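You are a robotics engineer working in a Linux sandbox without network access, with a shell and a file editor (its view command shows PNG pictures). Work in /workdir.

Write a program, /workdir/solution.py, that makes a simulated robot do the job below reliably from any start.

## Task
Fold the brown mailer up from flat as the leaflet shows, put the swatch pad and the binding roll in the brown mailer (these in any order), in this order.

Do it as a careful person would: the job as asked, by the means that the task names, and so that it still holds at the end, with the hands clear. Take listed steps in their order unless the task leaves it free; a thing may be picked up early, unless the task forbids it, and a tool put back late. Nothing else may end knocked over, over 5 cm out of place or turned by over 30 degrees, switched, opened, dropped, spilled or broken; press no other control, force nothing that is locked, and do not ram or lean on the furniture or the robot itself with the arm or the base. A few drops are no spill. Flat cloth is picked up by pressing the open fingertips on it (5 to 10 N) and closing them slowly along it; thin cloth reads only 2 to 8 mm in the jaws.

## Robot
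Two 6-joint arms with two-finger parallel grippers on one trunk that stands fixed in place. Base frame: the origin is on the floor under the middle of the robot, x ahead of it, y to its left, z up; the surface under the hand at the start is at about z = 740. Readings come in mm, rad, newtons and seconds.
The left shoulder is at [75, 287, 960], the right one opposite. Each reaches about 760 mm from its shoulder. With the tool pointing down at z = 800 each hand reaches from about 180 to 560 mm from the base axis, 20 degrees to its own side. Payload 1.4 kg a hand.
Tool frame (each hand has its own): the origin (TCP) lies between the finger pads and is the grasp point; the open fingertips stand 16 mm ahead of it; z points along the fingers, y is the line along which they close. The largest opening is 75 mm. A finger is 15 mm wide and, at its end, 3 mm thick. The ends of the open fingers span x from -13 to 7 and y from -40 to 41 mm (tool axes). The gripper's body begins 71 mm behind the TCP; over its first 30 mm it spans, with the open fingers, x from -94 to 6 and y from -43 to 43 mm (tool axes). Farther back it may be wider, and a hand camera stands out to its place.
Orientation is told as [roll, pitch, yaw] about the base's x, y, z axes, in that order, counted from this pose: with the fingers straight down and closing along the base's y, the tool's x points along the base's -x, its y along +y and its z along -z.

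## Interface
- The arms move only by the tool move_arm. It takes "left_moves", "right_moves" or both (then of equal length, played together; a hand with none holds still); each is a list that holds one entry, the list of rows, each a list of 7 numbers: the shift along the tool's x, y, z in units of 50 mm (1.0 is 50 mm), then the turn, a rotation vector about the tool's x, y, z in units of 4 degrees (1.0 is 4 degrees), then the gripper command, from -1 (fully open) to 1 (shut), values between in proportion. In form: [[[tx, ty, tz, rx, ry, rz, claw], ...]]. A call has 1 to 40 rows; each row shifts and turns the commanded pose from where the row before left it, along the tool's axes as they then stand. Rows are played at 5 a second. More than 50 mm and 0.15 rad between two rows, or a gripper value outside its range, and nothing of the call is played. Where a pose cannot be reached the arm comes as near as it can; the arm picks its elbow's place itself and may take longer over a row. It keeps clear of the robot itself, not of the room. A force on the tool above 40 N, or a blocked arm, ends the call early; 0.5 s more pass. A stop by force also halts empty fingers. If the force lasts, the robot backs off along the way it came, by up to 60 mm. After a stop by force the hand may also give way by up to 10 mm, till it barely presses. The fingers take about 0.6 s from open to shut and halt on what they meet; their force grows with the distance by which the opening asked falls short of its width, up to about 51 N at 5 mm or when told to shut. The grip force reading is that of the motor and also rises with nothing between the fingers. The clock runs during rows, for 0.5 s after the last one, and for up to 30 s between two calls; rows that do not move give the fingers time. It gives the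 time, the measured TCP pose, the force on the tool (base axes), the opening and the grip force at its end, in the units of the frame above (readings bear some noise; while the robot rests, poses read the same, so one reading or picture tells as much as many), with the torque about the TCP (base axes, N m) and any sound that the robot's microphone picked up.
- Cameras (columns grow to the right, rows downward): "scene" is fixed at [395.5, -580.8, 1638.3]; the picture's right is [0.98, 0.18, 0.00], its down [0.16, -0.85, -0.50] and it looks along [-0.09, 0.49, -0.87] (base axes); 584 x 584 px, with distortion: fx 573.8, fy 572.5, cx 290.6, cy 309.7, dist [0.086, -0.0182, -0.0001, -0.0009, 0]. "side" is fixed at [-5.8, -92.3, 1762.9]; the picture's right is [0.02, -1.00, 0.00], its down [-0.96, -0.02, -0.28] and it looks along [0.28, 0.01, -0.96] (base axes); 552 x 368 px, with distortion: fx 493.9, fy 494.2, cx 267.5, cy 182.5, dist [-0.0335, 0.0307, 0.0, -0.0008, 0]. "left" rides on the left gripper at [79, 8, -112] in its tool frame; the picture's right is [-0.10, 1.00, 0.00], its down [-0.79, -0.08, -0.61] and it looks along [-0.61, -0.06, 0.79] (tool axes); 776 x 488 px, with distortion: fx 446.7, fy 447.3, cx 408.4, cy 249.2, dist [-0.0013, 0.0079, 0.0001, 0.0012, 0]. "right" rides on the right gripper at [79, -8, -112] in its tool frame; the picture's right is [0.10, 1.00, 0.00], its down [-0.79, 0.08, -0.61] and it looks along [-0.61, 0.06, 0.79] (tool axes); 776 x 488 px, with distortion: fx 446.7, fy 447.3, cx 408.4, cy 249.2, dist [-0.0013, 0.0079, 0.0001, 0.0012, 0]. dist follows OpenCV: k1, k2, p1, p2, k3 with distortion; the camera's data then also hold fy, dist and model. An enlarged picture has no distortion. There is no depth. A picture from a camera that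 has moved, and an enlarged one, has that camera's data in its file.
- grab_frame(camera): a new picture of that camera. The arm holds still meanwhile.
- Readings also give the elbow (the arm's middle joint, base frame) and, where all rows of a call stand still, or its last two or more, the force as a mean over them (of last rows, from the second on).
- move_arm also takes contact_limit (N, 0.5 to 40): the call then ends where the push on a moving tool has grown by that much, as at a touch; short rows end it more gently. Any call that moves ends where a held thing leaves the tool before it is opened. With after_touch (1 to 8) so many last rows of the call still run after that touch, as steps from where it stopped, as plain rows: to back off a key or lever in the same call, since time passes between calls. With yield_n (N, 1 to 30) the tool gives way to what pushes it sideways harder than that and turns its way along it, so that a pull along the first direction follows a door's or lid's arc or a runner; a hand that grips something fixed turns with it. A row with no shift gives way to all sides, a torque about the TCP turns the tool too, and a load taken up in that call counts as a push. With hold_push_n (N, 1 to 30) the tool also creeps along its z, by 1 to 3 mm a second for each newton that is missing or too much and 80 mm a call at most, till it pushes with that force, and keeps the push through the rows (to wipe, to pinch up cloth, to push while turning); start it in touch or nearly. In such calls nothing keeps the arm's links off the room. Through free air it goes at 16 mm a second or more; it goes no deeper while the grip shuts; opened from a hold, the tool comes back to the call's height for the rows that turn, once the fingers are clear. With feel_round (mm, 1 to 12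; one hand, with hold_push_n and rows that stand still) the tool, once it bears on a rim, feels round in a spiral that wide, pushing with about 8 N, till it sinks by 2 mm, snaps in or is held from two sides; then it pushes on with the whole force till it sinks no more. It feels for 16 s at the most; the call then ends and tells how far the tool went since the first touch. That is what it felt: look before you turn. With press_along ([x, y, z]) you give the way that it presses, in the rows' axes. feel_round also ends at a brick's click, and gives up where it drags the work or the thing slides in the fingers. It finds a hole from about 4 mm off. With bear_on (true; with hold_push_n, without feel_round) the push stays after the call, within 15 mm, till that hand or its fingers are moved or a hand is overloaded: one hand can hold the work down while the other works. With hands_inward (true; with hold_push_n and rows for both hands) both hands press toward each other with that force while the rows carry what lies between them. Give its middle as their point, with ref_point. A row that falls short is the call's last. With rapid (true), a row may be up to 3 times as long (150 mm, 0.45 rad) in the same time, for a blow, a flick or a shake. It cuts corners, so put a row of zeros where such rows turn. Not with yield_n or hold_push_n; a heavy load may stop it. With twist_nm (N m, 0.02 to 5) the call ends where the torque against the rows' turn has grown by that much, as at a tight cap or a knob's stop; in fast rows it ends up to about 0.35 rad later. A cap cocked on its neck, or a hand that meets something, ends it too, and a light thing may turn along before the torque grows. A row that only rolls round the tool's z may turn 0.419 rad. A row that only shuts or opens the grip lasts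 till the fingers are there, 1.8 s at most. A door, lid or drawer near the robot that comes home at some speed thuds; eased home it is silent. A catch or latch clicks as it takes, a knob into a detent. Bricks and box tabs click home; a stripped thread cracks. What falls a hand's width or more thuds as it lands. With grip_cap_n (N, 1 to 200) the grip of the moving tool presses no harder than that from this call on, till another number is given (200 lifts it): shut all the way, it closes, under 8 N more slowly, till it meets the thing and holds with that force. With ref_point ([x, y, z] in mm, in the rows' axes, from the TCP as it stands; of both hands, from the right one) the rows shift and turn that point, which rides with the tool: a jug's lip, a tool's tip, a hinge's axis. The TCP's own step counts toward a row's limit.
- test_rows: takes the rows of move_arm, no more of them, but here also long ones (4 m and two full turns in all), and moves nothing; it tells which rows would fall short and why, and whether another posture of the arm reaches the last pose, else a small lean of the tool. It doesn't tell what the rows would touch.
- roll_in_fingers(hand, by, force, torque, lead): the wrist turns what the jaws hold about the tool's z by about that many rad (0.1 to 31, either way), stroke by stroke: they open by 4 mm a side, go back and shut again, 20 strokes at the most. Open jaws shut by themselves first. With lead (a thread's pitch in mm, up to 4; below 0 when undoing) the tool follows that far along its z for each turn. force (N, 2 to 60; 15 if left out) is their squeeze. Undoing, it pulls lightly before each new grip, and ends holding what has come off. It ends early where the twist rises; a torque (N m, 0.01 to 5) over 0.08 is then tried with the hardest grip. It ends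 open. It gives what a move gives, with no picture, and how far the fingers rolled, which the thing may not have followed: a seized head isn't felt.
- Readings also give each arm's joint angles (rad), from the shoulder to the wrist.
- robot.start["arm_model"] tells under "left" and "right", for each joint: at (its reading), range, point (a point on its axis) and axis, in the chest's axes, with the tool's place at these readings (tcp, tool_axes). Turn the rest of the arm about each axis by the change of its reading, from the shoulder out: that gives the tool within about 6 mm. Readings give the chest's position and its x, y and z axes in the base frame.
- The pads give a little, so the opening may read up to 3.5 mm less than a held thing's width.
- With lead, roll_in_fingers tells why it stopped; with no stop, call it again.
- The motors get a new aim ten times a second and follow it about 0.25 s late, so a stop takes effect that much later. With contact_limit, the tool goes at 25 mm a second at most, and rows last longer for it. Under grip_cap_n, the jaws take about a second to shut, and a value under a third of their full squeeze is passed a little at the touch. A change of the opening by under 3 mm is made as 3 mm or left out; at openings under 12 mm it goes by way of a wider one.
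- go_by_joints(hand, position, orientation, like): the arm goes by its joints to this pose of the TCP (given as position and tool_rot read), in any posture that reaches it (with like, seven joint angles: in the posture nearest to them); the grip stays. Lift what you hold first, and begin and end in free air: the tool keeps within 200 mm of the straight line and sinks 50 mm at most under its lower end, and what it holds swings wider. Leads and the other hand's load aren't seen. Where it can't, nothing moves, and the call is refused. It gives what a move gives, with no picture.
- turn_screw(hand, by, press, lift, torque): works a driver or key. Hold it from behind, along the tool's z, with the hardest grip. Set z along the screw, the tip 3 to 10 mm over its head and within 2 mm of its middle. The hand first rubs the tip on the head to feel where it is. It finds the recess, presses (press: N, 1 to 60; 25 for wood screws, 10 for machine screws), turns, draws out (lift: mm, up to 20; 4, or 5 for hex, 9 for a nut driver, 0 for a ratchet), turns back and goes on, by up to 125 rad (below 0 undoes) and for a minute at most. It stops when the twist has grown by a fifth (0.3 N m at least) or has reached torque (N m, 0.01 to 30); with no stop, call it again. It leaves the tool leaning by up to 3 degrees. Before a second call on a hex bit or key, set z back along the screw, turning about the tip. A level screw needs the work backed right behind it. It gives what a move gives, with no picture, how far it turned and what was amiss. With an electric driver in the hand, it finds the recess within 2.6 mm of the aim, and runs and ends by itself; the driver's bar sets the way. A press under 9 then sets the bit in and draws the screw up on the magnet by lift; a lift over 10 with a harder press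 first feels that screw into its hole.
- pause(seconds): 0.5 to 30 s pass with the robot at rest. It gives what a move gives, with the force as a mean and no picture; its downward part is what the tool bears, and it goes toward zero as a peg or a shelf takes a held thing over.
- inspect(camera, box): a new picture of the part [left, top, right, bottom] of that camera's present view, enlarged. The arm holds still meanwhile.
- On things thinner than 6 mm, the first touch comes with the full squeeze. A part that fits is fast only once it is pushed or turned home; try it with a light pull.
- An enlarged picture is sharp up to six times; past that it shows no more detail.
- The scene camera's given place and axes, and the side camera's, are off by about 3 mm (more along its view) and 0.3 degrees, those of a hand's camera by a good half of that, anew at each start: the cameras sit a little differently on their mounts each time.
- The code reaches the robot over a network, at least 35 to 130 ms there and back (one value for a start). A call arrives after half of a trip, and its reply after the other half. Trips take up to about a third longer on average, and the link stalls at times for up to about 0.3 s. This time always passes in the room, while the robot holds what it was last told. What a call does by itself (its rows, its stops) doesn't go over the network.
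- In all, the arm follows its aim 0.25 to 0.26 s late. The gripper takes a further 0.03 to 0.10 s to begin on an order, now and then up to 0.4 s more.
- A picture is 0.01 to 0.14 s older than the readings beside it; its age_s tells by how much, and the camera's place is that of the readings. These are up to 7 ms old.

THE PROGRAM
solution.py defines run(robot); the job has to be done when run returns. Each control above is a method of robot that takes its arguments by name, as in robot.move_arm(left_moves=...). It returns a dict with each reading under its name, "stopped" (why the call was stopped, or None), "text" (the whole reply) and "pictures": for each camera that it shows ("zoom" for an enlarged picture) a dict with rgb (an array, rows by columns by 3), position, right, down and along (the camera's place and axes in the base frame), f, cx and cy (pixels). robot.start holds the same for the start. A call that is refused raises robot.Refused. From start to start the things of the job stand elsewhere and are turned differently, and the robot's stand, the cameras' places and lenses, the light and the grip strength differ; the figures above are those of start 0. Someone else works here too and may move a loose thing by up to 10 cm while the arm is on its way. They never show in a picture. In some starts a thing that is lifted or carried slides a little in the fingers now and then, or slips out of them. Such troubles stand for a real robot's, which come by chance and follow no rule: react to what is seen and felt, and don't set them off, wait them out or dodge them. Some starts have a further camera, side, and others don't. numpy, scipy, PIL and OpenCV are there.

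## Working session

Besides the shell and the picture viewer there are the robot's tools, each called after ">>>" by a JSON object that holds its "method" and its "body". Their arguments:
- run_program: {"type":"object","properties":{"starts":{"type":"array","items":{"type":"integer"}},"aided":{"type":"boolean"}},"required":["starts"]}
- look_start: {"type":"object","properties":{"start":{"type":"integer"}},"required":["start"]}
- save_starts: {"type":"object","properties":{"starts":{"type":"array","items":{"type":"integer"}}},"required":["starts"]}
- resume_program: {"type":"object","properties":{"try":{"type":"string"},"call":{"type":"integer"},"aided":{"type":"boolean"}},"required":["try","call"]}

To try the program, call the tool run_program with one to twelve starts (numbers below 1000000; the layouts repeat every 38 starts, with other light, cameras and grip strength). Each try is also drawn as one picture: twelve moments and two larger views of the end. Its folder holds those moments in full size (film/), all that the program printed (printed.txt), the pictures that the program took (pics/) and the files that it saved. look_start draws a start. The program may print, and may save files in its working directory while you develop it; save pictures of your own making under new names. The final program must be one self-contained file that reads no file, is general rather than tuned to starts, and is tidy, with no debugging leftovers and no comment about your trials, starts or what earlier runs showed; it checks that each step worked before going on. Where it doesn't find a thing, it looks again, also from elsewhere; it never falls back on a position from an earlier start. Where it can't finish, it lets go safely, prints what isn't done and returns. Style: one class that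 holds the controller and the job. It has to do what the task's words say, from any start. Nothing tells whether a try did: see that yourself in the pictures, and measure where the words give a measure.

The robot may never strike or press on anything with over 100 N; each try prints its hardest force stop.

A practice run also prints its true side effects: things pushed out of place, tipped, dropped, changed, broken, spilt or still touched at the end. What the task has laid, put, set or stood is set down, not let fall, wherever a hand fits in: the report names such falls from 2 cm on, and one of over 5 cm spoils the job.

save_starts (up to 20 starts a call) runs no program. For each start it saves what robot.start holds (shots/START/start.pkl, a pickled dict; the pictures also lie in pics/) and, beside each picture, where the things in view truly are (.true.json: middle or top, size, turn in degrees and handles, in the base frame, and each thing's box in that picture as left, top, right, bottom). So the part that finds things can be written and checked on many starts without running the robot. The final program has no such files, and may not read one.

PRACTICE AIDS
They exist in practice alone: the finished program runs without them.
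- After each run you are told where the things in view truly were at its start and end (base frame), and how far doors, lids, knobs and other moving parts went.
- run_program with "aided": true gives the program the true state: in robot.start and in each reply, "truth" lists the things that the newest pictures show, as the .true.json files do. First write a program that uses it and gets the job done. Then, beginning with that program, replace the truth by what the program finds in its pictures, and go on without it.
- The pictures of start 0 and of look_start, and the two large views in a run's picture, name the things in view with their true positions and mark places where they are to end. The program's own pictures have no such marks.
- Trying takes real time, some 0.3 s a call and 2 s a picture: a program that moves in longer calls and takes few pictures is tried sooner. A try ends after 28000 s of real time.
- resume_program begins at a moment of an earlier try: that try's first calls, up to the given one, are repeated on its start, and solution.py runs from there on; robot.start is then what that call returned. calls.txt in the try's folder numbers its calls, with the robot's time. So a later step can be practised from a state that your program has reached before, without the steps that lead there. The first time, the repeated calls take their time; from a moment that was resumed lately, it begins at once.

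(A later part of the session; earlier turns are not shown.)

```bash
cd /workdir; sed -n 1,420p src/d_job.py
```

```text
    # ---- Trying and checking

    def round_lid(self, hand, start, end):
        """The steps that lead a hand from one step to another, clear of a standing lid."""
        def aside(step):
            u, v, z = step.point
            return [self.within_reach(hand, step._replace(point=vec(u - 12 * (u < 20), out, z)))
                    for out in np.arange(v + 60, 280, 60) if u > -60]

        if self.angles.get('back', 0) < 45:
            return [end]
        return [*aside(start), *aside(end)[::-1], end]

    def fly(self, hand, step):
        """Brings an empty hand from anywhere to a step, or as near to it as it reaches."""
        _, axes, mirror = self.frame(hand)
        here = Step(self.tip(hand), axes.T @ self.aim[hand][1] @ mirror)
        self.travel(hand, *self.round_lid(hand, here, self.within_reach(hand, step)))

    def park(self, hand):
        self.travel(hand, self.within_reach(hand, OVERVIEW))

    def review(self, hand, crease=''):
        """Looks at the mailer from where that crease shows best, and parks the hand."""
        walls = [wall for wall in WALL_VIEWS if wall in crease and self.angles.get(wall, 0) > 45]
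        self.park(hand)
        for wall in walls:
            self.travel(hand, self.within_reach(hand, WALL_VIEWS[wall]))
        self.look(hand, *[crease] * bool(crease), anywhere=True)
        if walls:
            self.park(hand)

    def withdraw(self, hand):
        """Lets go, and draws the hand back along its fingers and up."""
        self.holding.pop(hand, None)
        if self.reading[f'{hand}_finger_force'] > 5 and self.width(hand) > 2:
            self.grip(hand, min(self.width(hand) + 14, JAWS), grip_cap_n=200)
        origin, axes, _ = self.frame(hand)
        for back, height in ((45, 70), (25, 120)):
            point = self.tip(hand) - back * self.aim[hand][1][:, 2] @ axes
            with suppress(Trouble):
                self.move(hand, Step(np.maximum(point, (-999, -999, height)), speed=15),
                          grip_cap_n=200)

    def recover(self):
        """Takes both hands out of the work, the one that holds it last."""
        for hand in sorted(HANDS, key=self.holding.__contains__):
            with suppress(Trouble):
                if hand in self.holding or self.tip(hand)[2] < 125 or self.tip(hand)[0] > 0:
                    self.withdraw(hand)
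                self.fly(hand, OVERVIEW)

    def hold(self, hand, name):
        """Pins the mailer's floor to the table, and draws the mailer home if it has wandered."""
        step = HOLDS[name]
        if self.holding.get(hand) == name and self.near_home():
            return
        self.unhold()
        self.travel(hand, Step(step.point + (-30, 10, 85), step.turn, step.opening))
        if self.land(hand, Step(step.point, step.turn)) > 15:
            raise Trouble('the fingers do not come down on the floor of the mailer')
        if not self.near_home():
            self.slide({hand: Step(self.tip(hand))}, self.home)
        point, push = self.tip(hand), step.push + 8 * UP
        for _ in range(4):
            self.move(hand, Step(point, push=push, rows=3))
            self.note('hold')
            lacking = -step.push[2] - self.bearing(hand)
            if -8 < lacking < 2:
                break
            push = push - np.clip(lacking, -4, 6) * UP
        self.holding[hand] = name

    def near_home(self):
        return np.linalg.norm((self.pose - self.home) * (1, 1, 3)) < 24

    def unhold(self):
        for hand in list(self.holding):
            origin, axes, _ = self.frame(hand)
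            place, turn = self.aim[hand]
            point = (place + turn @ TIP - origin) @ axes
            self.move(hand, Step(point, rows=4), Step(point + 8 * UP, speed=5),
                      Step(point + (-30, 10, 85)))
            del self.holding[hand]
            self.park(hand)

    def touch_up(self, hand, action, crease, least, hold=None):
        """Folds a crease by an action, unless it is seen to stand at that angle at least."""
        if hold:
            self.hold(OTHER[hand], hold)
        self.review(hand, crease)
        if self.angles[crease] < least:
            action(hand, crease)
            self.review(hand, crease)

    def bend(self, hand, action, crease, least, hold=None):
        self.touch_up(hand, action, crease, least, hold)
        if self.angles[crease] < least:
            raise Trouble(f'the crease of the {crease} panel does not stay folded')

    # ---- Front and back wall

    def crease_wall(self, hand, wall):
        """Breaks a wall's crease: one finger stands by the crease, the other lifts the rim."""
        s, v, lean, height = (1, 113, -7, 55.5) if wall == 'back' else (-1, 65, 0, 58)
        rest = np.radians(max(self.angles.get(wall, 0), 0))
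        span, rim = 7 + height * np.cos(rest), height * np.sin(rest)
        level, gap = np.degrees(np.arctan2(rim, span)) + 2.5, np.hypot(span, rim) + 5.5
        spot, offset = vec(s * 57, v, CARD + 2), np.zeros(3)

        def step(roll, squeeze=0, push=(0, 0), above=0, slid=0):
            turn = tool(-90, -s * roll, lean)
            return Step(spot + offset + (s * slid, 0, 0) - above * turn[:, 2] * (1, 0, 1), turn,
                        gap - squeeze, (-s * push[0], 0, -push[1]),
                        (0, -s * (gap - min(squeeze, 7) - slid) / 2, 16), rows=3)

        def standing():
            return self.tip(hand, (0, -s * self.width(hand) / 2, 16))

        def regulated(down, wanted):
            return down + np.clip(wanted - self.bearing(hand), -5, 5)

        def feel_for_rim(down):
            """Dips the far finger bit by bit till it catches; gives the roll and the opening."""
            catches = 0
            for roll in np.arange(level, level - 12, -1.3):
                stood, pinch = standing(), step(roll, 17, (0, down))
                self.move(hand, step(roll, 0, (0, down)), pinch, pinch._replace(rows=2),
                          grip_cap_n=10)
                self.note(f'probe{roll:.1f} {standing()}')
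                caught = self.width(hand) * (self.width(hand) > pinch.opening + 5
                                             and self.reading[f'{hand}_finger_force'] > 4)
                catches += caught > 0
                if catches == 2 + min(rim // 2.5, 3) or s * (standing() - stood)[0] > 4.5:
                    break
            return roll, caught

        self.travel(hand, step(level, above=80))
        self.look(hand)
        spots = cycle((60, 55, 62, 57))
        for _ in range(9):
            self.move(hand, step(level, above=12), step(level)._replace(speed=4),
                      step(level, 0, (0, 10)))
            down = 10 + np.clip(0.8 * (23 - self.bearing(hand)), -5, 14)
            self.move(hand, step(level, 0, (0, down)))
            self.note(f'down {level:.0f} {standing()}')
            stood, down = standing(), regulated(down, 23)
            if abs(spot - stood)[0] < 2.5 and abs(spot - stood)[1] < 6:
                first, caught = feel_for_rim(down)
                if caught > height:
                    break
                spot[0] = stood[0] - 4 * s if caught else s * next(spots)
            self.move(hand, Step(self.tip(hand), None, self.width(hand) + 3, rows=3),
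                      Step(self.tip(hand) + 12 * UP, speed=6))
            offset += 0.8 * (spot - stood) * (1, 1, 0)
        else:
            raise Trouble(f'the finger does not catch the rim of the {wall} wall')
        offset[0] -= s * (gap - 7 - caught)
        for roll in np.arange(first, 40, 4.5):
            lift = step(roll, gap - 42, (6 + s / 2, regulated(down, 26)),
                        slid=gap - 7 - self.width(hand))
            if self.width(hand) < 47 or self.room(hand, [lift]) < 8:
                break
            self.move(hand, lift, grip_cap_n=np.interp(roll - first, (4, 14), (13, 18)))
            self.note(f'roll{roll:.0f} {standing()}')
            down = -lift.push[2]
        self.wait(4)
        self.move(hand, step(roll - 4.5, 0, (0, 6)), step(15, 0, (0, 3)), step(15, above=80))
        self.grip(hand, JAWS, grip_cap_n=200)
        self.angles[wall] = 14

    def overfold(self, hand, wall, v):
        """Presses a wall on till its ears bear on the blank, and waits till its crease has set."""
        s = 1 if wall == 'back' else -1
        _, axes, mirror = self.frame(hand)
        turn = axes.T @ self.aim[hand][1] @ mirror
        for angle, force in ((136, 6), (142, 8), (146, 10), (149, 12), (149, 12)):
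            u, _, z = self.tip(hand)
            radius = np.clip(np.hypot(u - 64 * s, z), 34, 54)
            point = touch([wall], {wall: angle}, (s * (64 + radius), v), turn)
            outward, _, normal = fold({wall: angle})[wall][0].T
            self.move(hand, Step(point, push=force * normal + s * outward * (44 - radius) / 4,
                                 speed=3, rows=3))
            self.note(f'over{angle}')
        self.wait(15)
        self.angles.update({wall: 88, **{f'{side} {wall} ear': -20 - 8 * s for side in HANDS}})

    def lift_lid(self, hand, wall):
        """Takes the lid's wing between the open fingers and swings the back wall up with it."""
        def under(angle, push=2, out=0, above=0):
            # Wall angle, the tool's yaw, roll and twist.
            yaw, roll, twist = blend(angle, [(10, 57, 68, 10), (35, 44, 76, 25), (50, 32, 75, 38),
                                             (70, 20, 68, 52), (90, 14, 62, 65), (120, 15, 62, 72)])
            turn, shift = fold({wall: angle})[wall]
            return Step(turn @ (183 - out / 2, 142 + out, 0) + shift + above * UP,
                        tool(yaw, roll) @ spin((0, 0, twist)), JAWS, push * turn[:, 2],
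                        (5.5, JAWS / 2, -24), 12)

        first = max(self.angles[wall] - 4, 9.5)
        self.travel(hand, under(first, 0, 50, 80))
        self.move(hand, under(first, 0, 48, 10), under(first, 0, 42), under(first, 0))
        self.note('under')
        self.move(hand, *map(under, np.linspace(first + 8, 120, 12)))
        self.note('lift')
        self.wait(4)
        self.move(hand, *(under(angle, 0) for angle in range(110, 50, -10)), under(55, 0, 55))
        self.angles[wall] = 60
        self.travel(hand, self.within_reach(hand, BESIDE_LID))

    @staticmethod
    def behind_back_wall(angle, push=1.5, out=0):
        # Wall angle, the tool's yaw, roll and lean, the spot of the card under the tip.
        *turn, u, v = blend(angle, [(55, 47, 50, 0, 184, 108), (70, 30, 45, 0, 195, 108),
                                    (90, 10, 30, 5, 190, 102), (110, -20, 22, 8, 150, 80),
                                    (125, -55, 22, 10, 112, 62), (132, -70, 22, 10, 108, 60)])
        turn, normal = tool(*turn), fold({'back': angle})['back'][0][:, 2]
        point = touch(['back', 'lid', 'left wing'], {'back': angle}, (u, v), turn)
        return Step(point + (0, out, 0), turn, 0, push * normal, speed=12)

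    def push_back_wall(self, hand, last):
        """Gets behind the lid from the side, and pushes the back wall up by it."""
        behind, first = self.behind_back_wall, min(self.angles['back'] - 6, 72)
        self.travel(hand, self.within_reach(hand, BESIDE_LID), behind(first, 0, 48))
        self.move(hand, behind(first, 0),
                  *map(behind, np.linspace(first + 5, last, int(last - first) // 5)))

    def leave_back_wall(self, hand, first):
        self.move(hand, *(self.behind_back_wall(angle, 0) for angle in range(first, 70, -5)),
                  self.behind_back_wall(75, 0, 62))
        self.travel(hand, self.within_reach(hand, BESIDE_LID))

    def raise_back_wall(self, hand, wall):
        self.push_back_wall(hand, 132)
        self.overfold(hand, wall, 60)
        self.leave_back_wall(hand, 140)
        self.park(hand)
        self.unhold()

    def square_back_wall(self, hand, wall):
        """Pushes the back wall upright again, so that its ears sink below the sides' tops."""
        self.push_back_wall(hand, 92)
        self.follow(hand, *[[self.behind_back_wall(96)]] * 3)
        self.wait(8)
        self.leave_back_wall(hand, 90)
        self.angles[wall] = 85

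    @staticmethod
    def behind_front_wall(angle, push=5):
        turn, normal = tool(-90, -20, 31), fold({'front': angle})['front'][0][:, 2]
        return Step(touch(['front'], {'front': angle}, (-108, 67), turn), turn, 0, push * normal,
                    speed=10)

    def push_front_wall(self, hand, *lasts):
        self.follow(hand, *([self.behind_front_wall(angle) for angle in range(last - 15, last + 1, 5)]
                            for last in lasts))

    def leave_front_wall(self, hand, first, last):
        """Lets the front wall spring back slowly, and takes the hand away."""
        steps = [self.behind_front_wall(angle, 0) for angle in range(first, last - 1, -10)]
        self.move(hand, *steps, self.within_reach(hand, Step((-95, 90, 100), steps[0].turn)))

    def lift_front_wall(self, hand, wall):
        """Slides the fingertips under the front wall's rim and swings the wall up."""
        behind = self.behind_front_wall
        self.travel(hand, Step((-135, 80, 100), behind(0).turn, 0))
        low = max(self.land(hand, Step(vec(-136, 67, 0), behind(0).turn)), -1) + 3.5
        self.note(f'land {low:.1f}')
        self.move(hand, Step((-136, 67, low), rows=3))
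        for u, push, rise in ((-124, 0, 0), (-120, 1, 1), (-116, 3, 2), (-114, 5, 4)):
            self.move(hand, behind(30, push)._replace(point=vec(u, 67, low + rise), rows=3))
        self.note('under')
        self.push_front_wall(hand, 45, 65, 85, 105)
        self.wait(4)
        self.leave_front_wall(hand, 100, 50)
        self.angles[wall] = 60

    def get_behind_front_wall(self, hand):
        step = self.behind_front_wall(min(self.angles['front'] - 10, 62), 0)
        self.travel(hand, self.within_reach(hand, Step((-95, 90, 100), step.turn, 0)))
        self.move(hand, drawn_back(step, 0, 25), step)

    def raise_front_wall(self, hand, wall):
        self.get_behind_front_wall(hand)
        self.push_front_wall(hand, 80, 100, 115, 130)
        self.overfold(hand, wall, 67)
        self.leave_front_wall(hand, 140, 70)

    def square_front_wall(self, hand, wall):
        """Pushes the front wall upright again, so that its ears sink below the sides' tops."""
        self.get_behind_front_wall(hand)
        self.follow(hand, [self.behind_front_wall(80, 0), self.behind_front_wall(97, 3)],
                    *[[self.behind_front_wall(97, 3)]] * 2)
        self.wait(8)
        self.leave_front_wall(hand, 90, 70)
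        self.angles[wall] = 85

    # ---- Ears

    def fold_ear(self, hand, name):
        wall = name.split()[1]
        ear, s, table = f'left {wall} ear', 1 if wall == 'back' else -1, EAR_PATHS[hand, wall]

        def on_ear(angle, push=3):
            *turn, along, up = blend(angle, table)
            turn, angles = tool(*turn), {wall: self.angles[wall], ear: angle}
            return Step(touch([ear], angles, (s * (64 + up), 100 + along), turn), turn, 0,
                        push * fold(angles)[ear][0][:, 2], speed=10)

        first = table[0][0]
        if wall == 'back':
            self.travel(hand, drawn_back(on_ear(first, 0), 95, 25))
            self.look(hand, name)
            first = min(first, self.angles[name] - 16)
        else:
            self.travel(hand, drawn_back(on_ear(first, 0), 35, 60))
        self.move(hand, drawn_back(on_ear(first, 0), 30, 10), on_ear(first, 0))
        self.note('behind')
        self.follow(hand, *([on_ear(last - 12), on_ear(last)] for last in range(-12, 140, 24)),
                    [on_ear(146)], [on_ear(153)], [on_ear(155)])
        self.wait(12)
        self.note('held')
        end = on_ear(72, 0)
        self.move(hand, *(on_ear(angle, 0) for angle in (145, 130, 115, 100, 85)), end,
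                  drawn_back(end, 50, 10), self.within_reach(hand, drawn_back(end, 75, 35)))
        self.angles[name] = 90

    # ---- Side walls

    def side_step(self, hand, v, z, roll, opening, finger=0, push=(0, 0), shift=0, **more):
        """A step across a side wall, with the least lean toward the robot that the reach allows."""
        for lean in range(14, 52, 3):
            u = -15 + (lean - 14) / 2
            if self.room(hand, [Step((u, *spot), tool(0, 0, lean))
                                for spot in ((92, 66), (92, 10), (66, 66))]) > 15:
                break
        return Step(vec(u + shift, v, z + 5.5 * np.sin(np.radians(lean))), tool(0, roll, lean),
                    opening, vec(0, *push), (0, finger * opening / 2, 16), **more)

    def raise_side(self, hand, outer):
        """Bends a side up off the table by its rim, gets a finger under it and swings it up."""
        def step(v, z, roll, *push, **more):
            return self.side_step(hand, v, z, roll, JAWS, 1, push or (0, 0), **more)

        self.travel(hand, step(225, 90, 12))
        self.look(hand)
        table = max(self.land(hand, step(236, 0, 12)), -3)
        self.move(hand, step(236, table, 12, 0, -6))
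        for _ in range(4):
            self.move(hand, step(225, table, 12, -11, -7, speed=2, rows=3))
            self.note(f'rim {table:.1f}')
            if abs(self.bearing(hand) - 7) < 3:
                break
            table += (self.bearing(hand) - 7) / 5
        low = self.tip(hand)[2]
        for z in (4, 12, 22, 31, 38, 43, 47, 50, 53, 56):
            self.move(hand, step(163 + np.sqrt(62 ** 2 - z ** 2), table + z, 12,
                                 -max(9 - z / 16, 6.5), 0, rows=2))
            self.note(f'lift{z}')
            if self.tip(hand)[2] > low + 45.5:
                break
        self.wait(4)
        self.note('held')
        self.move(hand, step(222, 42, 20, speed=8), step(245, 35, 38, speed=10))
        self.note('free')
        table = self.land(hand, step(240, 0, 38))
        self.move(hand, step(238, table + 4, 38, rows=3), step(214, table + 4, 38, -2, 0, speed=4))
        self.note(f'under {table:.1f}')
        if self.tip(hand, (0, JAWS / 2, 16))[1] > 219:
            self.move(hand, step(238, table + 5, 38, speed=6))
            raise Trouble('the finger does not get under the side')
        self.move(hand, *(step(v, z, 38, speed=8)
                          for v, z in ((210, 15), (190, 38), (166, 56), (135, 72), (104, 81))))
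        self.note('up')
        self.wait(5)
        self.move(hand, step(150, 78, 38, speed=12), step(215, 60, 38, speed=14), step(235, 95, 38))
        self.angles.update({outer: 44, f'{hand} top': 10, f'{hand} inner': 4})

    def trace(self, hand, finger, *path):
        """Leads a fingertip across a side: each entry is its v and z, roll, opening and push."""
        for v, z, roll, opening, *push in path:
            self.move(hand, self.side_step(hand, v, z, roll, opening, finger, push, speed=7, rows=3))
            self.note(f'{v},{z}')

    def crease_top(self, hand):
        """Breaks a side's top crease over the ears, and folds it on with the side leaning out."""
        step = partial(self.side_step, hand)
        self.travel(hand, step(230, 92, 40, 13, 1))
        self.move(hand, step(205, 55, 45, 13, -1))
        self.trace(hand, -1, (160, 64, 42, 13, -1, 0), (128, 82, 36, 13, -2, 0),
                   (101, 89, 30, 13, -3, 0), (86, 85, 20, 13, -3, -2), (76, 77, 10, 13, -2, -3),
                   (93, 75, 10, 13, 0, -3), (107, 68, 10, 13, 1, -3), (119, 58, 10, 13, 1, -3),
                   (129, 47, 10, 13, 0, -3))
        self.wait(5)
        self.note('held')
        self.trace(hand, -1, (145, 62, 15, 13, 0, 0), (175, 70, 25, 13, 0, 0))

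    def roll_side(self, hand):
        """Pushes a side upright between the open fingertips and rolls its inner wall over."""
        step = partial(self.side_step, hand)
        self.move(hand, step(185, 115, 45, self.opening[hand], -1), step(175, 66, 50, 66, -1, rows=4))
        self.trace(hand, -1, (150, 66, 50, 66, 0, 0), (122, 74, 50, 64, -1, 0),
                   (104, 77, 50, 57, -2, 0), (86, 76, 46, 50, -3, 0), (68, 70, 34, 45, -4, -1),
                   (67, 59, 22, 43, -3, -4), (69, 43, 12, 37, -2, -4), (73, 30, 0, 33, -1, -2),
                   (85, 23, 0, 22, 0, 0))

    def pinch_side(self, hand):
        """Squeezes a side shut and draws its inner wall down, so that the tabs enter the slots."""
        for z in (18, 13, 11):
            self.move(hand, Step(self.tip(hand), push=-8 * UP, rows=2))
            self.grip(hand, 0, grip_cap_n=200)
            self.wait(1)
            self.note('pinch')
            if self.width(hand) < 11:
                break
            self.move(hand, Step(self.tip(hand), rows=2))
            self.grip(hand, self.width(hand) + 11)
            self.move(hand, self.side_step(hand, 99, z, 0, self.opening[hand], speed=5, rows=2))
        if not 6 < self.width(hand) < 11:
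            raise Trouble('the side is not between the fingers')
        clicks = self.clicks
```

```bash
cd /workdir; sed -n 420,470p src/d_job.py; cat src/e_pack.py
```

```text
        clicks = self.clicks
        self.move(hand, Step(self.tip(hand), rows=2))
        self.grip(hand, 13)
        self.grip(hand, 6.5, grip_cap_n=26)
        self.note('regrip')
        for cap in (26, 22, 19, 17, 15, 13):
            if self.clicks >= clicks + 2 or self.tip(hand)[2] < 13:
                break
            self.move(hand, Step(self.tip(hand), push=-28 * UP, rows=3), grip_cap_n=cap)
            self.note(f'slide{cap}')
        self.move(hand, Step(self.tip(hand), rows=3))
        self.grip(hand, 26, grip_cap_n=200)
        self.move(hand, self.side_step(hand, 100, 78, 0, 26))

    def press_side(self, hand, shift):
        step = partial(self.side_step, hand, shift=shift)
        self.move(hand, step(100, 78, 0, 0, rows=4))
        self.land(hand, step(99, 62, 0, 0))
        for force in (14, 22):
            self.move(hand, Step(self.tip(hand), push=-force * UP, rows=3))
            self.note(f'press{force}')
        self.move(hand, step(99.5, 66, 0, 0, rows=3), step(100, 82, 0, 0))

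    def close_side(self, hand):
        """Rolls a side shut and presses it down till both its tabs have clicked home."""
        self.hold(OTHER[hand], f'{hand} side')
        self.review(hand)
        if self.angles.get(f'{hand} inner', 0) < 45:
            self.crease_top(hand)
        if self.clicks < 2:
            self.angles.update({f'{hand} outer': 50, f'{hand} top': 37, f'{hand} inner': 70})
            self.roll_side(hand)
            self.pinch_side(hand)
            self.press_side(hand, 0)
            if self.clicks == 1:
                self.press_side(hand, 25)
            self.move(hand, self.side_step(hand, 130, 130, 10, 0))
            self.park(hand)
        if self.clicks < 2:
            raise Trouble(f'the tabs of the {hand} side do not click home')
        self.angles.update({f'{hand} {panel}': 90 for panel in ('outer', 'top', 'inner')},
                           front=88, back=88)
        self.review(hand)
    # ---- Finding and carrying the things

    def right_step(self, point, yaw, roll, lean, opening, **more):
        """A step of the right hand, for a point and a yaw in the base frame."""
        origin, axes, _ = self.frame('right')
        return Step((point - origin) @ axes, tool(self.pose[2] - yaw, roll, lean), opening, **more)

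    def grasp(self, name, pose, lean, twist=0, roll=0, slack=12):
        """The step at which the open fingers of the right hand stand round a thing at a pose."""
        _, width, height = THINGS[name]
        level = TABLE + height / 2 + 1 + CARD * self.in_box(pose) + abs(roll) / 2
        return self.right_step(vec(*pose[:2], level), pose[2] + twist, roll, lean, width + slack,
                               ref=(0, 0, 8))

    def in_box(self, pose):
        u, v, _ = (pose - self.pose) @ spin((0, 0, self.pose[2]))
        return abs(u) < 50 and abs(v) < 85

    def glance(self, names, centre, far):
        """Notes where the right hand now sees these things; gives the view and the scores."""
        view, scores = self.sight('right', self.shoot('right')), {}
        for name, least in names.items():
            pose, scores[name] = seek_thing(view, name, centre, far)
            self.saw(name, pose, scores[name])
            if scores[name] > least:
                self.things[name] = pose
        return view, scores

    def find_things(self, names, least_views=1):
        """Looks over the table and into the mailer till these things are found; gives the views."""
        stands = [self.right_step(vec(x, self.pose[1] - far, TABLE + 170), yaw, 0, lean, JAWS)
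                  for x, far, yaw, lean in LOOKOUTS]
        stands.insert(2 if self.angles else len(stands), BOX_VIEW)
        best, views = dict.fromkeys(names, 0.3), []
        for stand in stands:
            self.fly('right', stand)
            view, scores = self.glance(best, (390, self.pose[1] - 220), 310)
            best = {name: max(best[name], scores[name]) for name in names}
            views.append(view)
            if min(best.values()) > 0.6 and len(views) >= least_views:
                break
        for name in names:
            if best[name] <= 0.3:
                raise Trouble(f'the {name} is not to be seen')
        return views

    def footprint(self, name):
        return moved(FOOTPRINTS[name], self.things[name])

    def surroundings(self, but=None):
        """Points on all that stands up from the table, but for one thing."""
        card = card_points(self.pose, self.angles)
        return cKDTree(np.vstack(
            [card[card[:, 2] > TABLE + 8], piled(self.berth, (15, 35, 55))]
            + [piled(self.footprint(name), (12, THINGS[name][2])) for name in THINGS if name != but]))

    def strain(self, hand, step, around, pose=None):
        """How near the hand comes to its reach, the chest or anything else, at and over a step."""
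        balls, radii = hand_balls(step.opening)
        place, turn = self.target(hand, step, pose)
        room = min(self.inverse(hand, place + up * UP, turn)[1] for up in (0, 85))
        chest = chest_gap(place, turn)
        near = around.query(piled(place + balls @ turn.T, (0, 30, 60, 85)), distance_upper_bound=62)[0]
        gaps = vec(room / 2, chest, (near.reshape(4, -1) - radii).min())
        return (np.maximum(16 - gaps, 0) ** 2).sum() + 1000 * (room < 10 or chest < 3)

    def rate_spots(self, name, poses, taken, margin=22):
        """How badly a thing would fit at each pose, between these points and the table's edges."""
        points = np.array([moved(FOOTPRINTS[name][::2], pose) for pose in poses])
        slack = np.minimum(taken.query(points + 12 * UP, distance_upper_bound=margin)[0],
                           inset(self.table, points)).min(1)
        return np.maximum(margin - slack, 0) ** 2

    def free_spots(self, name, wish, needed, *wanted):
        """The poses near a wished place at which a thing is out of the way, each with its cost."""
        poses = lattice((220, 10), (220, 10), (90, 30)) + (*wish[:2], 30)
        poses = poses[(poses[:, 0] > 215) & (poses[:, 2] < 120)
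                      & (np.linalg.norm(poses[:, :2] - self.shoulder('right')[:2], axis=1) < 540)]
        costs = (np.linalg.norm(poses[:, :2] - wish[:2], axis=1) / 3
                 + 2.5 * self.rate_spots(name, poses, self.surroundings(name)))
        for weight, area in zip((4, 0.4), (needed, *wanted)):
            costs += weight * self.rate_spots(name, poses, cKDTree(area + 12 * UP), 16)
        return [(costs[best], poses[best]) for best in costs.argsort()[:250]]

    def box_spots(self, name):
        """Poses for a thing in the mailer, each with its cost; the roll goes in the far half."""
        spots = lattice((6, 6), (50 if name == PAD else 8, 8), (60, 15))
        spots += (-3, 0 if name == PAD else 50, 30)
        poses = spots @ spin((0, 0, self.pose[2])).T + self.pose
        costs = self.rate_spots(name, poses, self.surroundings(name))
        return [(costs[best], poses[best]) for best in costs.argsort()[:150]]

    def plan_carry(self, name, spots):
        """The least awkward way to one of the spots: the hand's lean, its grip and the goal."""
        around, pose, plans = self.surroundings(name), self.things[name], []
        grips = list(product((0, -180), (0, -12, 12), (21, 13)) if name == PAD
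                     else product(range(-60, 121, 15), [0], (21, 13)))
        for lean in (0, 12, 21, 29, 36):
            takes = [self.strain('right', self.grasp(name, pose, lean, twist, roll, slack), around)
                     + max(abs(pose[2] + twist - 30) - 80, 0) ** 2 / 4 + 5 * (abs(roll) + 21 - slack)
                     for twist, roll, slack in grips]
            puts = [cost + self.strain('right', self.grasp(name, goal, lean), around)
                    for cost, goal in spots]
            plans.append((min(takes) + min(puts) + lean, lean, grips[np.argmin(takes)],
                          spots[np.argmin(puts)][1]))
        cost, *plan = min(plans)
        self.note(f'plan {cost:.0f} {plan}')
        if cost >= 1000:
            raise Trouble(f'the {name} is out of reach')
        return plan

    def approach(self, name, find_spots):
        """Brings the open hand over a thing; gives the steps that take and put it, and the goal."""
        for _ in range(4):
            lean, grip, goal = self.plan_carry(name, find_spots())
            believed = self.things[name]
            self.fly('right', drawn_back(self.grasp(name, believed, min(lean, 15), grip[0], 0, 21), 80, 10))
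            if self.glance({name: 0.4}, believed, 120)[1][name] <= 0.4:
                self.find_things([name])
                continue
            change = self.things[name] - believed
            change[2] = (change[2] + 90) % 180 - 90 if name == PAD else 0
            if np.linalg.norm(change) < 15:
                pose = vec(*self.things[name][:2], believed[2] + change[2])
                return self.grasp(name, pose, lean, *grip), self.grasp(name, goal, lean), goal
        raise Trouble(f'the hand does not get over the {name}')

    def set_down(self, step):
        """Lowers what the right hand holds till it stands, lets go and draws the hand away."""
        step = step._replace(opening=None)
        self.move('right', drawn_back(step, 0, 22)._replace(speed=15), carrying=True)
        higher = self.land('right', step)
        self.note(f'down {higher:.0f}')
        if higher > 15:
            raise Trouble('something is in the way')
        self.grip('right', self.width('right') + 12, grip_cap_n=200)
        self.move('right', drawn_back(step, 0, 30)._replace(speed=10), drawn_back(step, 0, 75))

    def carry(self, name, find_spots, height):
        """Takes a thing, lifts it that high, sets it down at a spot and looks if it lies there."""
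        take, put, goal = self.approach(name, find_spots)
        start, end = (drawn_back(step, 0, height)._replace(opening=0) for step in (take, put))
        there, back = self.round_lid('right', start, end), self.round_lid('right', end, start)
        self.move('right', drawn_back(take, 0, 40), take._replace(speed=8), take)
        self.note('at')
        if self.tip('right', take.ref)[2] > take.point[2] + 9:
            raise Trouble(f'the fingers have come down on the {name}')
        self.grip('right', 0, grip_cap_n=25)
        self.note('grip')
        if not 20 < self.width('right') < THINGS[name][1] + 8:
            raise Trouble(f'the {name} is not between the fingers')
        try:
            self.move('right', start._replace(speed=12), carrying=True)
            self.travel('right', *there, carrying=True)
            self.note('over')
            self.set_down(put)
        except Trouble:
            if self.opening['right'] == 0 and self.width('right') > 20:
                self.move('right', Step(vec(*self.tip('right')[:2], start.point[2])), carrying=True)
                self.travel('right', *back, carrying=True)
                self.set_down(take)
            raise
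        self.things[name] = goal * (1, 1, name == PAD)
        self.move('right', self.within_reach('right', drawn_back(put, 60, 40)))
        if self.glance({name: 0.3}, goal, 40)[1][name] <= 0.3:
            raise Trouble(f'the {name} is not where it was put')

    def try_carry(self, name, find_spots, height):
        try:
            self.carry(name, find_spots, height)
        except Trouble as trouble:
            self.note(f'TROUBLE {trouble}')
            self.grip('right', JAWS, grip_cap_n=200)
            self.withdraw('right')
            self.find_things(THINGS)

    # ---- Making room

    def way_to(self, goal):
        """The poses through which the mailer slides to a goal."""
        length = np.linalg.norm((goal - self.pose) * (1, 1, 3))
        return np.linspace(self.pose, goal, int(length / 15) + 2)[1:]

    def drawback(self, pose):
        """How badly a pose suits the folding, the way there included."""
        x, y, yaw = pose
        way = np.linspace(self.pose, pose, 4)[1:]
        reach = ((x - 417) / 14) ** 2 + ((y - 130) / 95) ** 4 + ((yaw - 8.5 - y / 70) / 4) ** 2
        clutter = (nearness(HIGH_SWEEP, pose, self.clutter, 15).sum()
                   + sum(nearness(BLANK, each, self.clutter, 8).sum() for each in way))
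        overhang = np.maximum(12 - inset(self.table, moved(FOOTING, pose)), 0)
        in_the_way = sum(any(nearness(area, each, self.footprint(name), 9).any() for area, each
                             in zip((BLANK, BLANK, LOW_SWEEP, SIDE_SWEEP), (*way, pose)))
                         for name in THINGS)
        return (reach + clutter / 25 + (overhang ** 2).sum() / 30 + in_the_way
                + np.linalg.norm((pose - self.pose) * (1, 1, 3)) / 300)

    def clear_way(self, needed, *wanted):
        """Moves the things off a needed area, and off a wanted one too if there is room."""
        for name in [*THINGS] * 3:
            def spots():
                return self.free_spots(name, self.things[name], needed, *wanted)

            blocking = cKDTree(needed).query(self.footprint(name))[0].min() < 8
            if blocking and spots()[0][0] < 700:
                self.try_carry(name, spots, 42)

    def slide(self, steps, goal):
        """Slides the mailer to a pose under the fingertips that stand on it at these steps."""
        orders, pushes = {hand: [] for hand in steps}, {}
        for hand, step in steps.items():
            course = self.target(hand, step, goal)[0] - self.target(hand, step)[0]
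            pushes[hand] = 3 * course @ self.frame(hand)[1] / max(np.linalg.norm(course), 8) - 8 * UP
        for self.pose in (self.pose, *self.way_to(goal), goal):
            for hand, step in steps.items():
                orders[hand] += self.straight(hand, [step._replace(push=pushes[hand])])
        self.play(orders)
        for _ in range(2):
            self.note('slid')
            for hand, step in steps.items():
                pushes[hand] += np.clip(self.lack(hand, step) * (1, 1, 0), -3, 3)
            self.play({hand: self.straight(hand, [step._replace(push=pushes[hand], rows=3)])
                       for hand, step in steps.items()})
        self.note('slid')

    def drag(self, goal):
        """Drags the flat blank to a pose with the shut fingers of both hands."""
        around = self.surroundings()
        options = [Step(vec(*spot, CARD + lean / 10), tool(yaw, 0, lean), 0) for spot in DRAG_SPOTS
                   for yaw in (0, -30, -60, -90) for lean in (10, 22, 34)]

        def awkwardness(hand, step):
            return sum(self.strain(hand, step, around, pose) - step.point[1] / 10 + 500 * (
                inset(self.table, self.frame(hand, pose)[0] + self.frame(hand, pose)[1] @ step.point)
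                < 15) for pose in (self.pose, goal))

        steps = {hand: min(options, key=partial(awkwardness, hand)) for hand in HANDS}
        self.note(f'drag {goal} {[(s.point, round(awkwardness(h, s))) for h, s in steps.items()]}')
        self.play({hand: self.swing(hand, drawn_back(step, 0, 75)) for hand, step in steps.items()})
        steps = {hand: drawn_back(step, 0, self.land(hand, step)) for hand, step in steps.items()}
        self.slide(steps, goal)
        self.play({hand: self.straight(hand, [step._replace(push=-5 * UP, rows=2),
                                              drawn_back(step, 0, 12)._replace(speed=6),
                                              drawn_back(step, 0, 80)])
                   for hand, step in steps.items()})
        self.play({hand: self.swing(hand, self.within_reach(hand, OVERVIEW)) for hand in HANDS})
        self.look('left', anywhere=True)

    def make_room(self):
        """Learns where everything is, and brings the blank to where both hands can fold it."""
        views = self.survey()
        self.park('left')
        views += self.find_things(THINGS, 3)
        self.table, self.clutter, self.berth = map_table(
            views, np.vstack([moved(BLANK.data, self.pose), *map(self.footprint, THINGS)]))

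    def place_blank(self):
        for attempt in range(5):
            goal = min(lattice((21, 7), (120, 10), (5, 2.5)) + (410, 135, 10.5), key=self.drawback)
            self.note(f'pose {self.pose} {self.drawback(self.pose):.1f} goal {goal} {self.drawback(goal):.1f}')
            if self.drawback(self.pose) < self.drawback(goal) + 1.2 + attempt:
                self.home = self.pose
                self.clear_way(moved(LOW_SWEEP.data, self.pose), moved(SIDE_SWEEP.data, self.pose))
                return self.park('right')
            way = [moved(BLANK.data, pose) for pose in self.way_to(goal)]
            self.clear_way(np.vstack([*way, moved(LOW_SWEEP.data, goal)]),
                           moved(SIDE_SWEEP.data, goal))
            self.drag(goal)
        raise Trouble('the blank does not follow the fingers')

    # ---- The job

    def clear_right_side(self):
        self.hold('left', 'right side')
        self.find_things(THINGS)
        self.clear_way(moved(SIDE_SWEEP.data, self.pose), moved(PACKING_ROOM, self.packing_pose()))
        self.fly('right', OVERVIEW)

    def packing_pose(self):
        return vec(self.pose[0], min(self.pose[1], 115), self.pose[2])

    def hand_over(self):
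        """Slides the box to where the right hand reaches into it, and takes the left hand away."""
        goal = self.packing_pose()
        if self.pose[1] > goal[1] + 15:
            self.hold('left', 'right side')
            self.clear_way(moved(PACKING_ROOM, goal))
            self.fly('right', Step((-70, 330, 150), OVERVIEW.turn))
            self.home = goal
            self.slide({'left': Step(vec(*self.tip('left')))}, goal)
        self.unhold()
        self.review('left')
        self.travel('left', self.within_reach('left', Step((-70, 310, 170), OVERVIEW.turn)))
        self.review('right')

    def pack(self, name):
        """Puts a thing in the mailer; from an awkward place, by way of a handier one."""
        def spots():
            handy = self.free_spots(name, self.pose - (60, 230, 0), card_points(self.pose, self.angles))
            return self.box_spots(name) + [(cost + 400 * 3 ** attempt, pose) for cost, pose in handy]

        for attempt in range(6):
            self.try_carry(name, spots, 82)
            if self.in_box(self.things[name]):
                return
        raise Trouble(f'the {name} does not get into the mailer')

    def check_contents(self):
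        """Looks from above whether both things lie in the mailer, and packs what does not."""
        self.fly('right', BOX_VIEW)
        scores = self.glance(dict.fromkeys(THINGS, 0.3), self.pose, 110)[1]
        for name in THINGS:
            if scores[name] <= 0.3:
                self.find_things([name])
            if not self.in_box(self.things[name]):
                self.pack(name)
        self.fly('right', BOX_VIEW)

    def steps(self):
        bend, mend = partial(partial, self.bend), partial(partial, self.touch_up)
        return {
            'finding the mailer and the things': self.make_room,
            'placing the blank': self.place_blank,
            'creasing the front wall': bend('left', self.crease_wall, 'front', 11),
            'creasing the back wall': bend('left', self.crease_wall, 'back', 9, 'back'),
            'lifting the lid': bend('left', self.lift_lid, 'back', 45, 'back'),
            'raising the back wall': bend('left', self.raise_back_wall, 'back', 80, 'back'),
            'lifting the front wall': bend('right', self.lift_front_wall, 'front', 40, 'front'),
            'raising the front wall': bend('right', self.raise_front_wall, 'front', 78, 'right ears'),
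            **{f'folding the {hand} {wall} ear in':
               bend(hand, self.fold_ear, f'{hand} {wall} ear', 70, hold)
               for hand, hold in (('right', 'right ears'), ('left', 'left side'))
               for wall in ('back', 'front')},
            'squaring the back wall': mend('left', self.square_back_wall, 'back', 84, 'left side'),
            'squaring the front wall': mend('left', self.square_front_wall, 'front', 84, 'left side'),
            'raising the left side': bend('left', self.raise_side, 'left outer', 25, 'left side'),
            'locking the left side': partial(self.close_side, 'left'),
            'making room for the right side': self.clear_right_side,
            **{f'checking the {ear}': mend('right', self.fold_ear, ear, 76, 'right side')
               for ear in ('right back ear', 'right front ear')},
            'raising the right side': bend('right', self.raise_side, 'right outer', 25, 'right side'),
            'locking the right side': partial(self.close_side, 'right'),
            'bringing the box into reach': self.hand_over,
            **{f'packing the {name}': partial(self.pack, name) for name in THINGS},
            'checking the contents': self.check_contents}

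    def persist(self, step):
        """Tries a step a few times; after a mishap the hands let go and look afresh."""
        self.clicks = 0
        for attempt in range(8):
            try:
                if attempt:
                    self.recover()
                    if self.table is not None:
                        self.review(HANDS[attempt % 2 == 0])
                return step()
            except (Trouble, self.robot.Refused) as trouble:
                self.note(f'TROUBLE {trouble}')
                reason = trouble
        raise Trouble(reason)

    def stages(self):
        return [partial(self.persist, step) for step in self.steps().values()]

    def note(self, text):
        pass

    def saw(self, *a):
        pass
```

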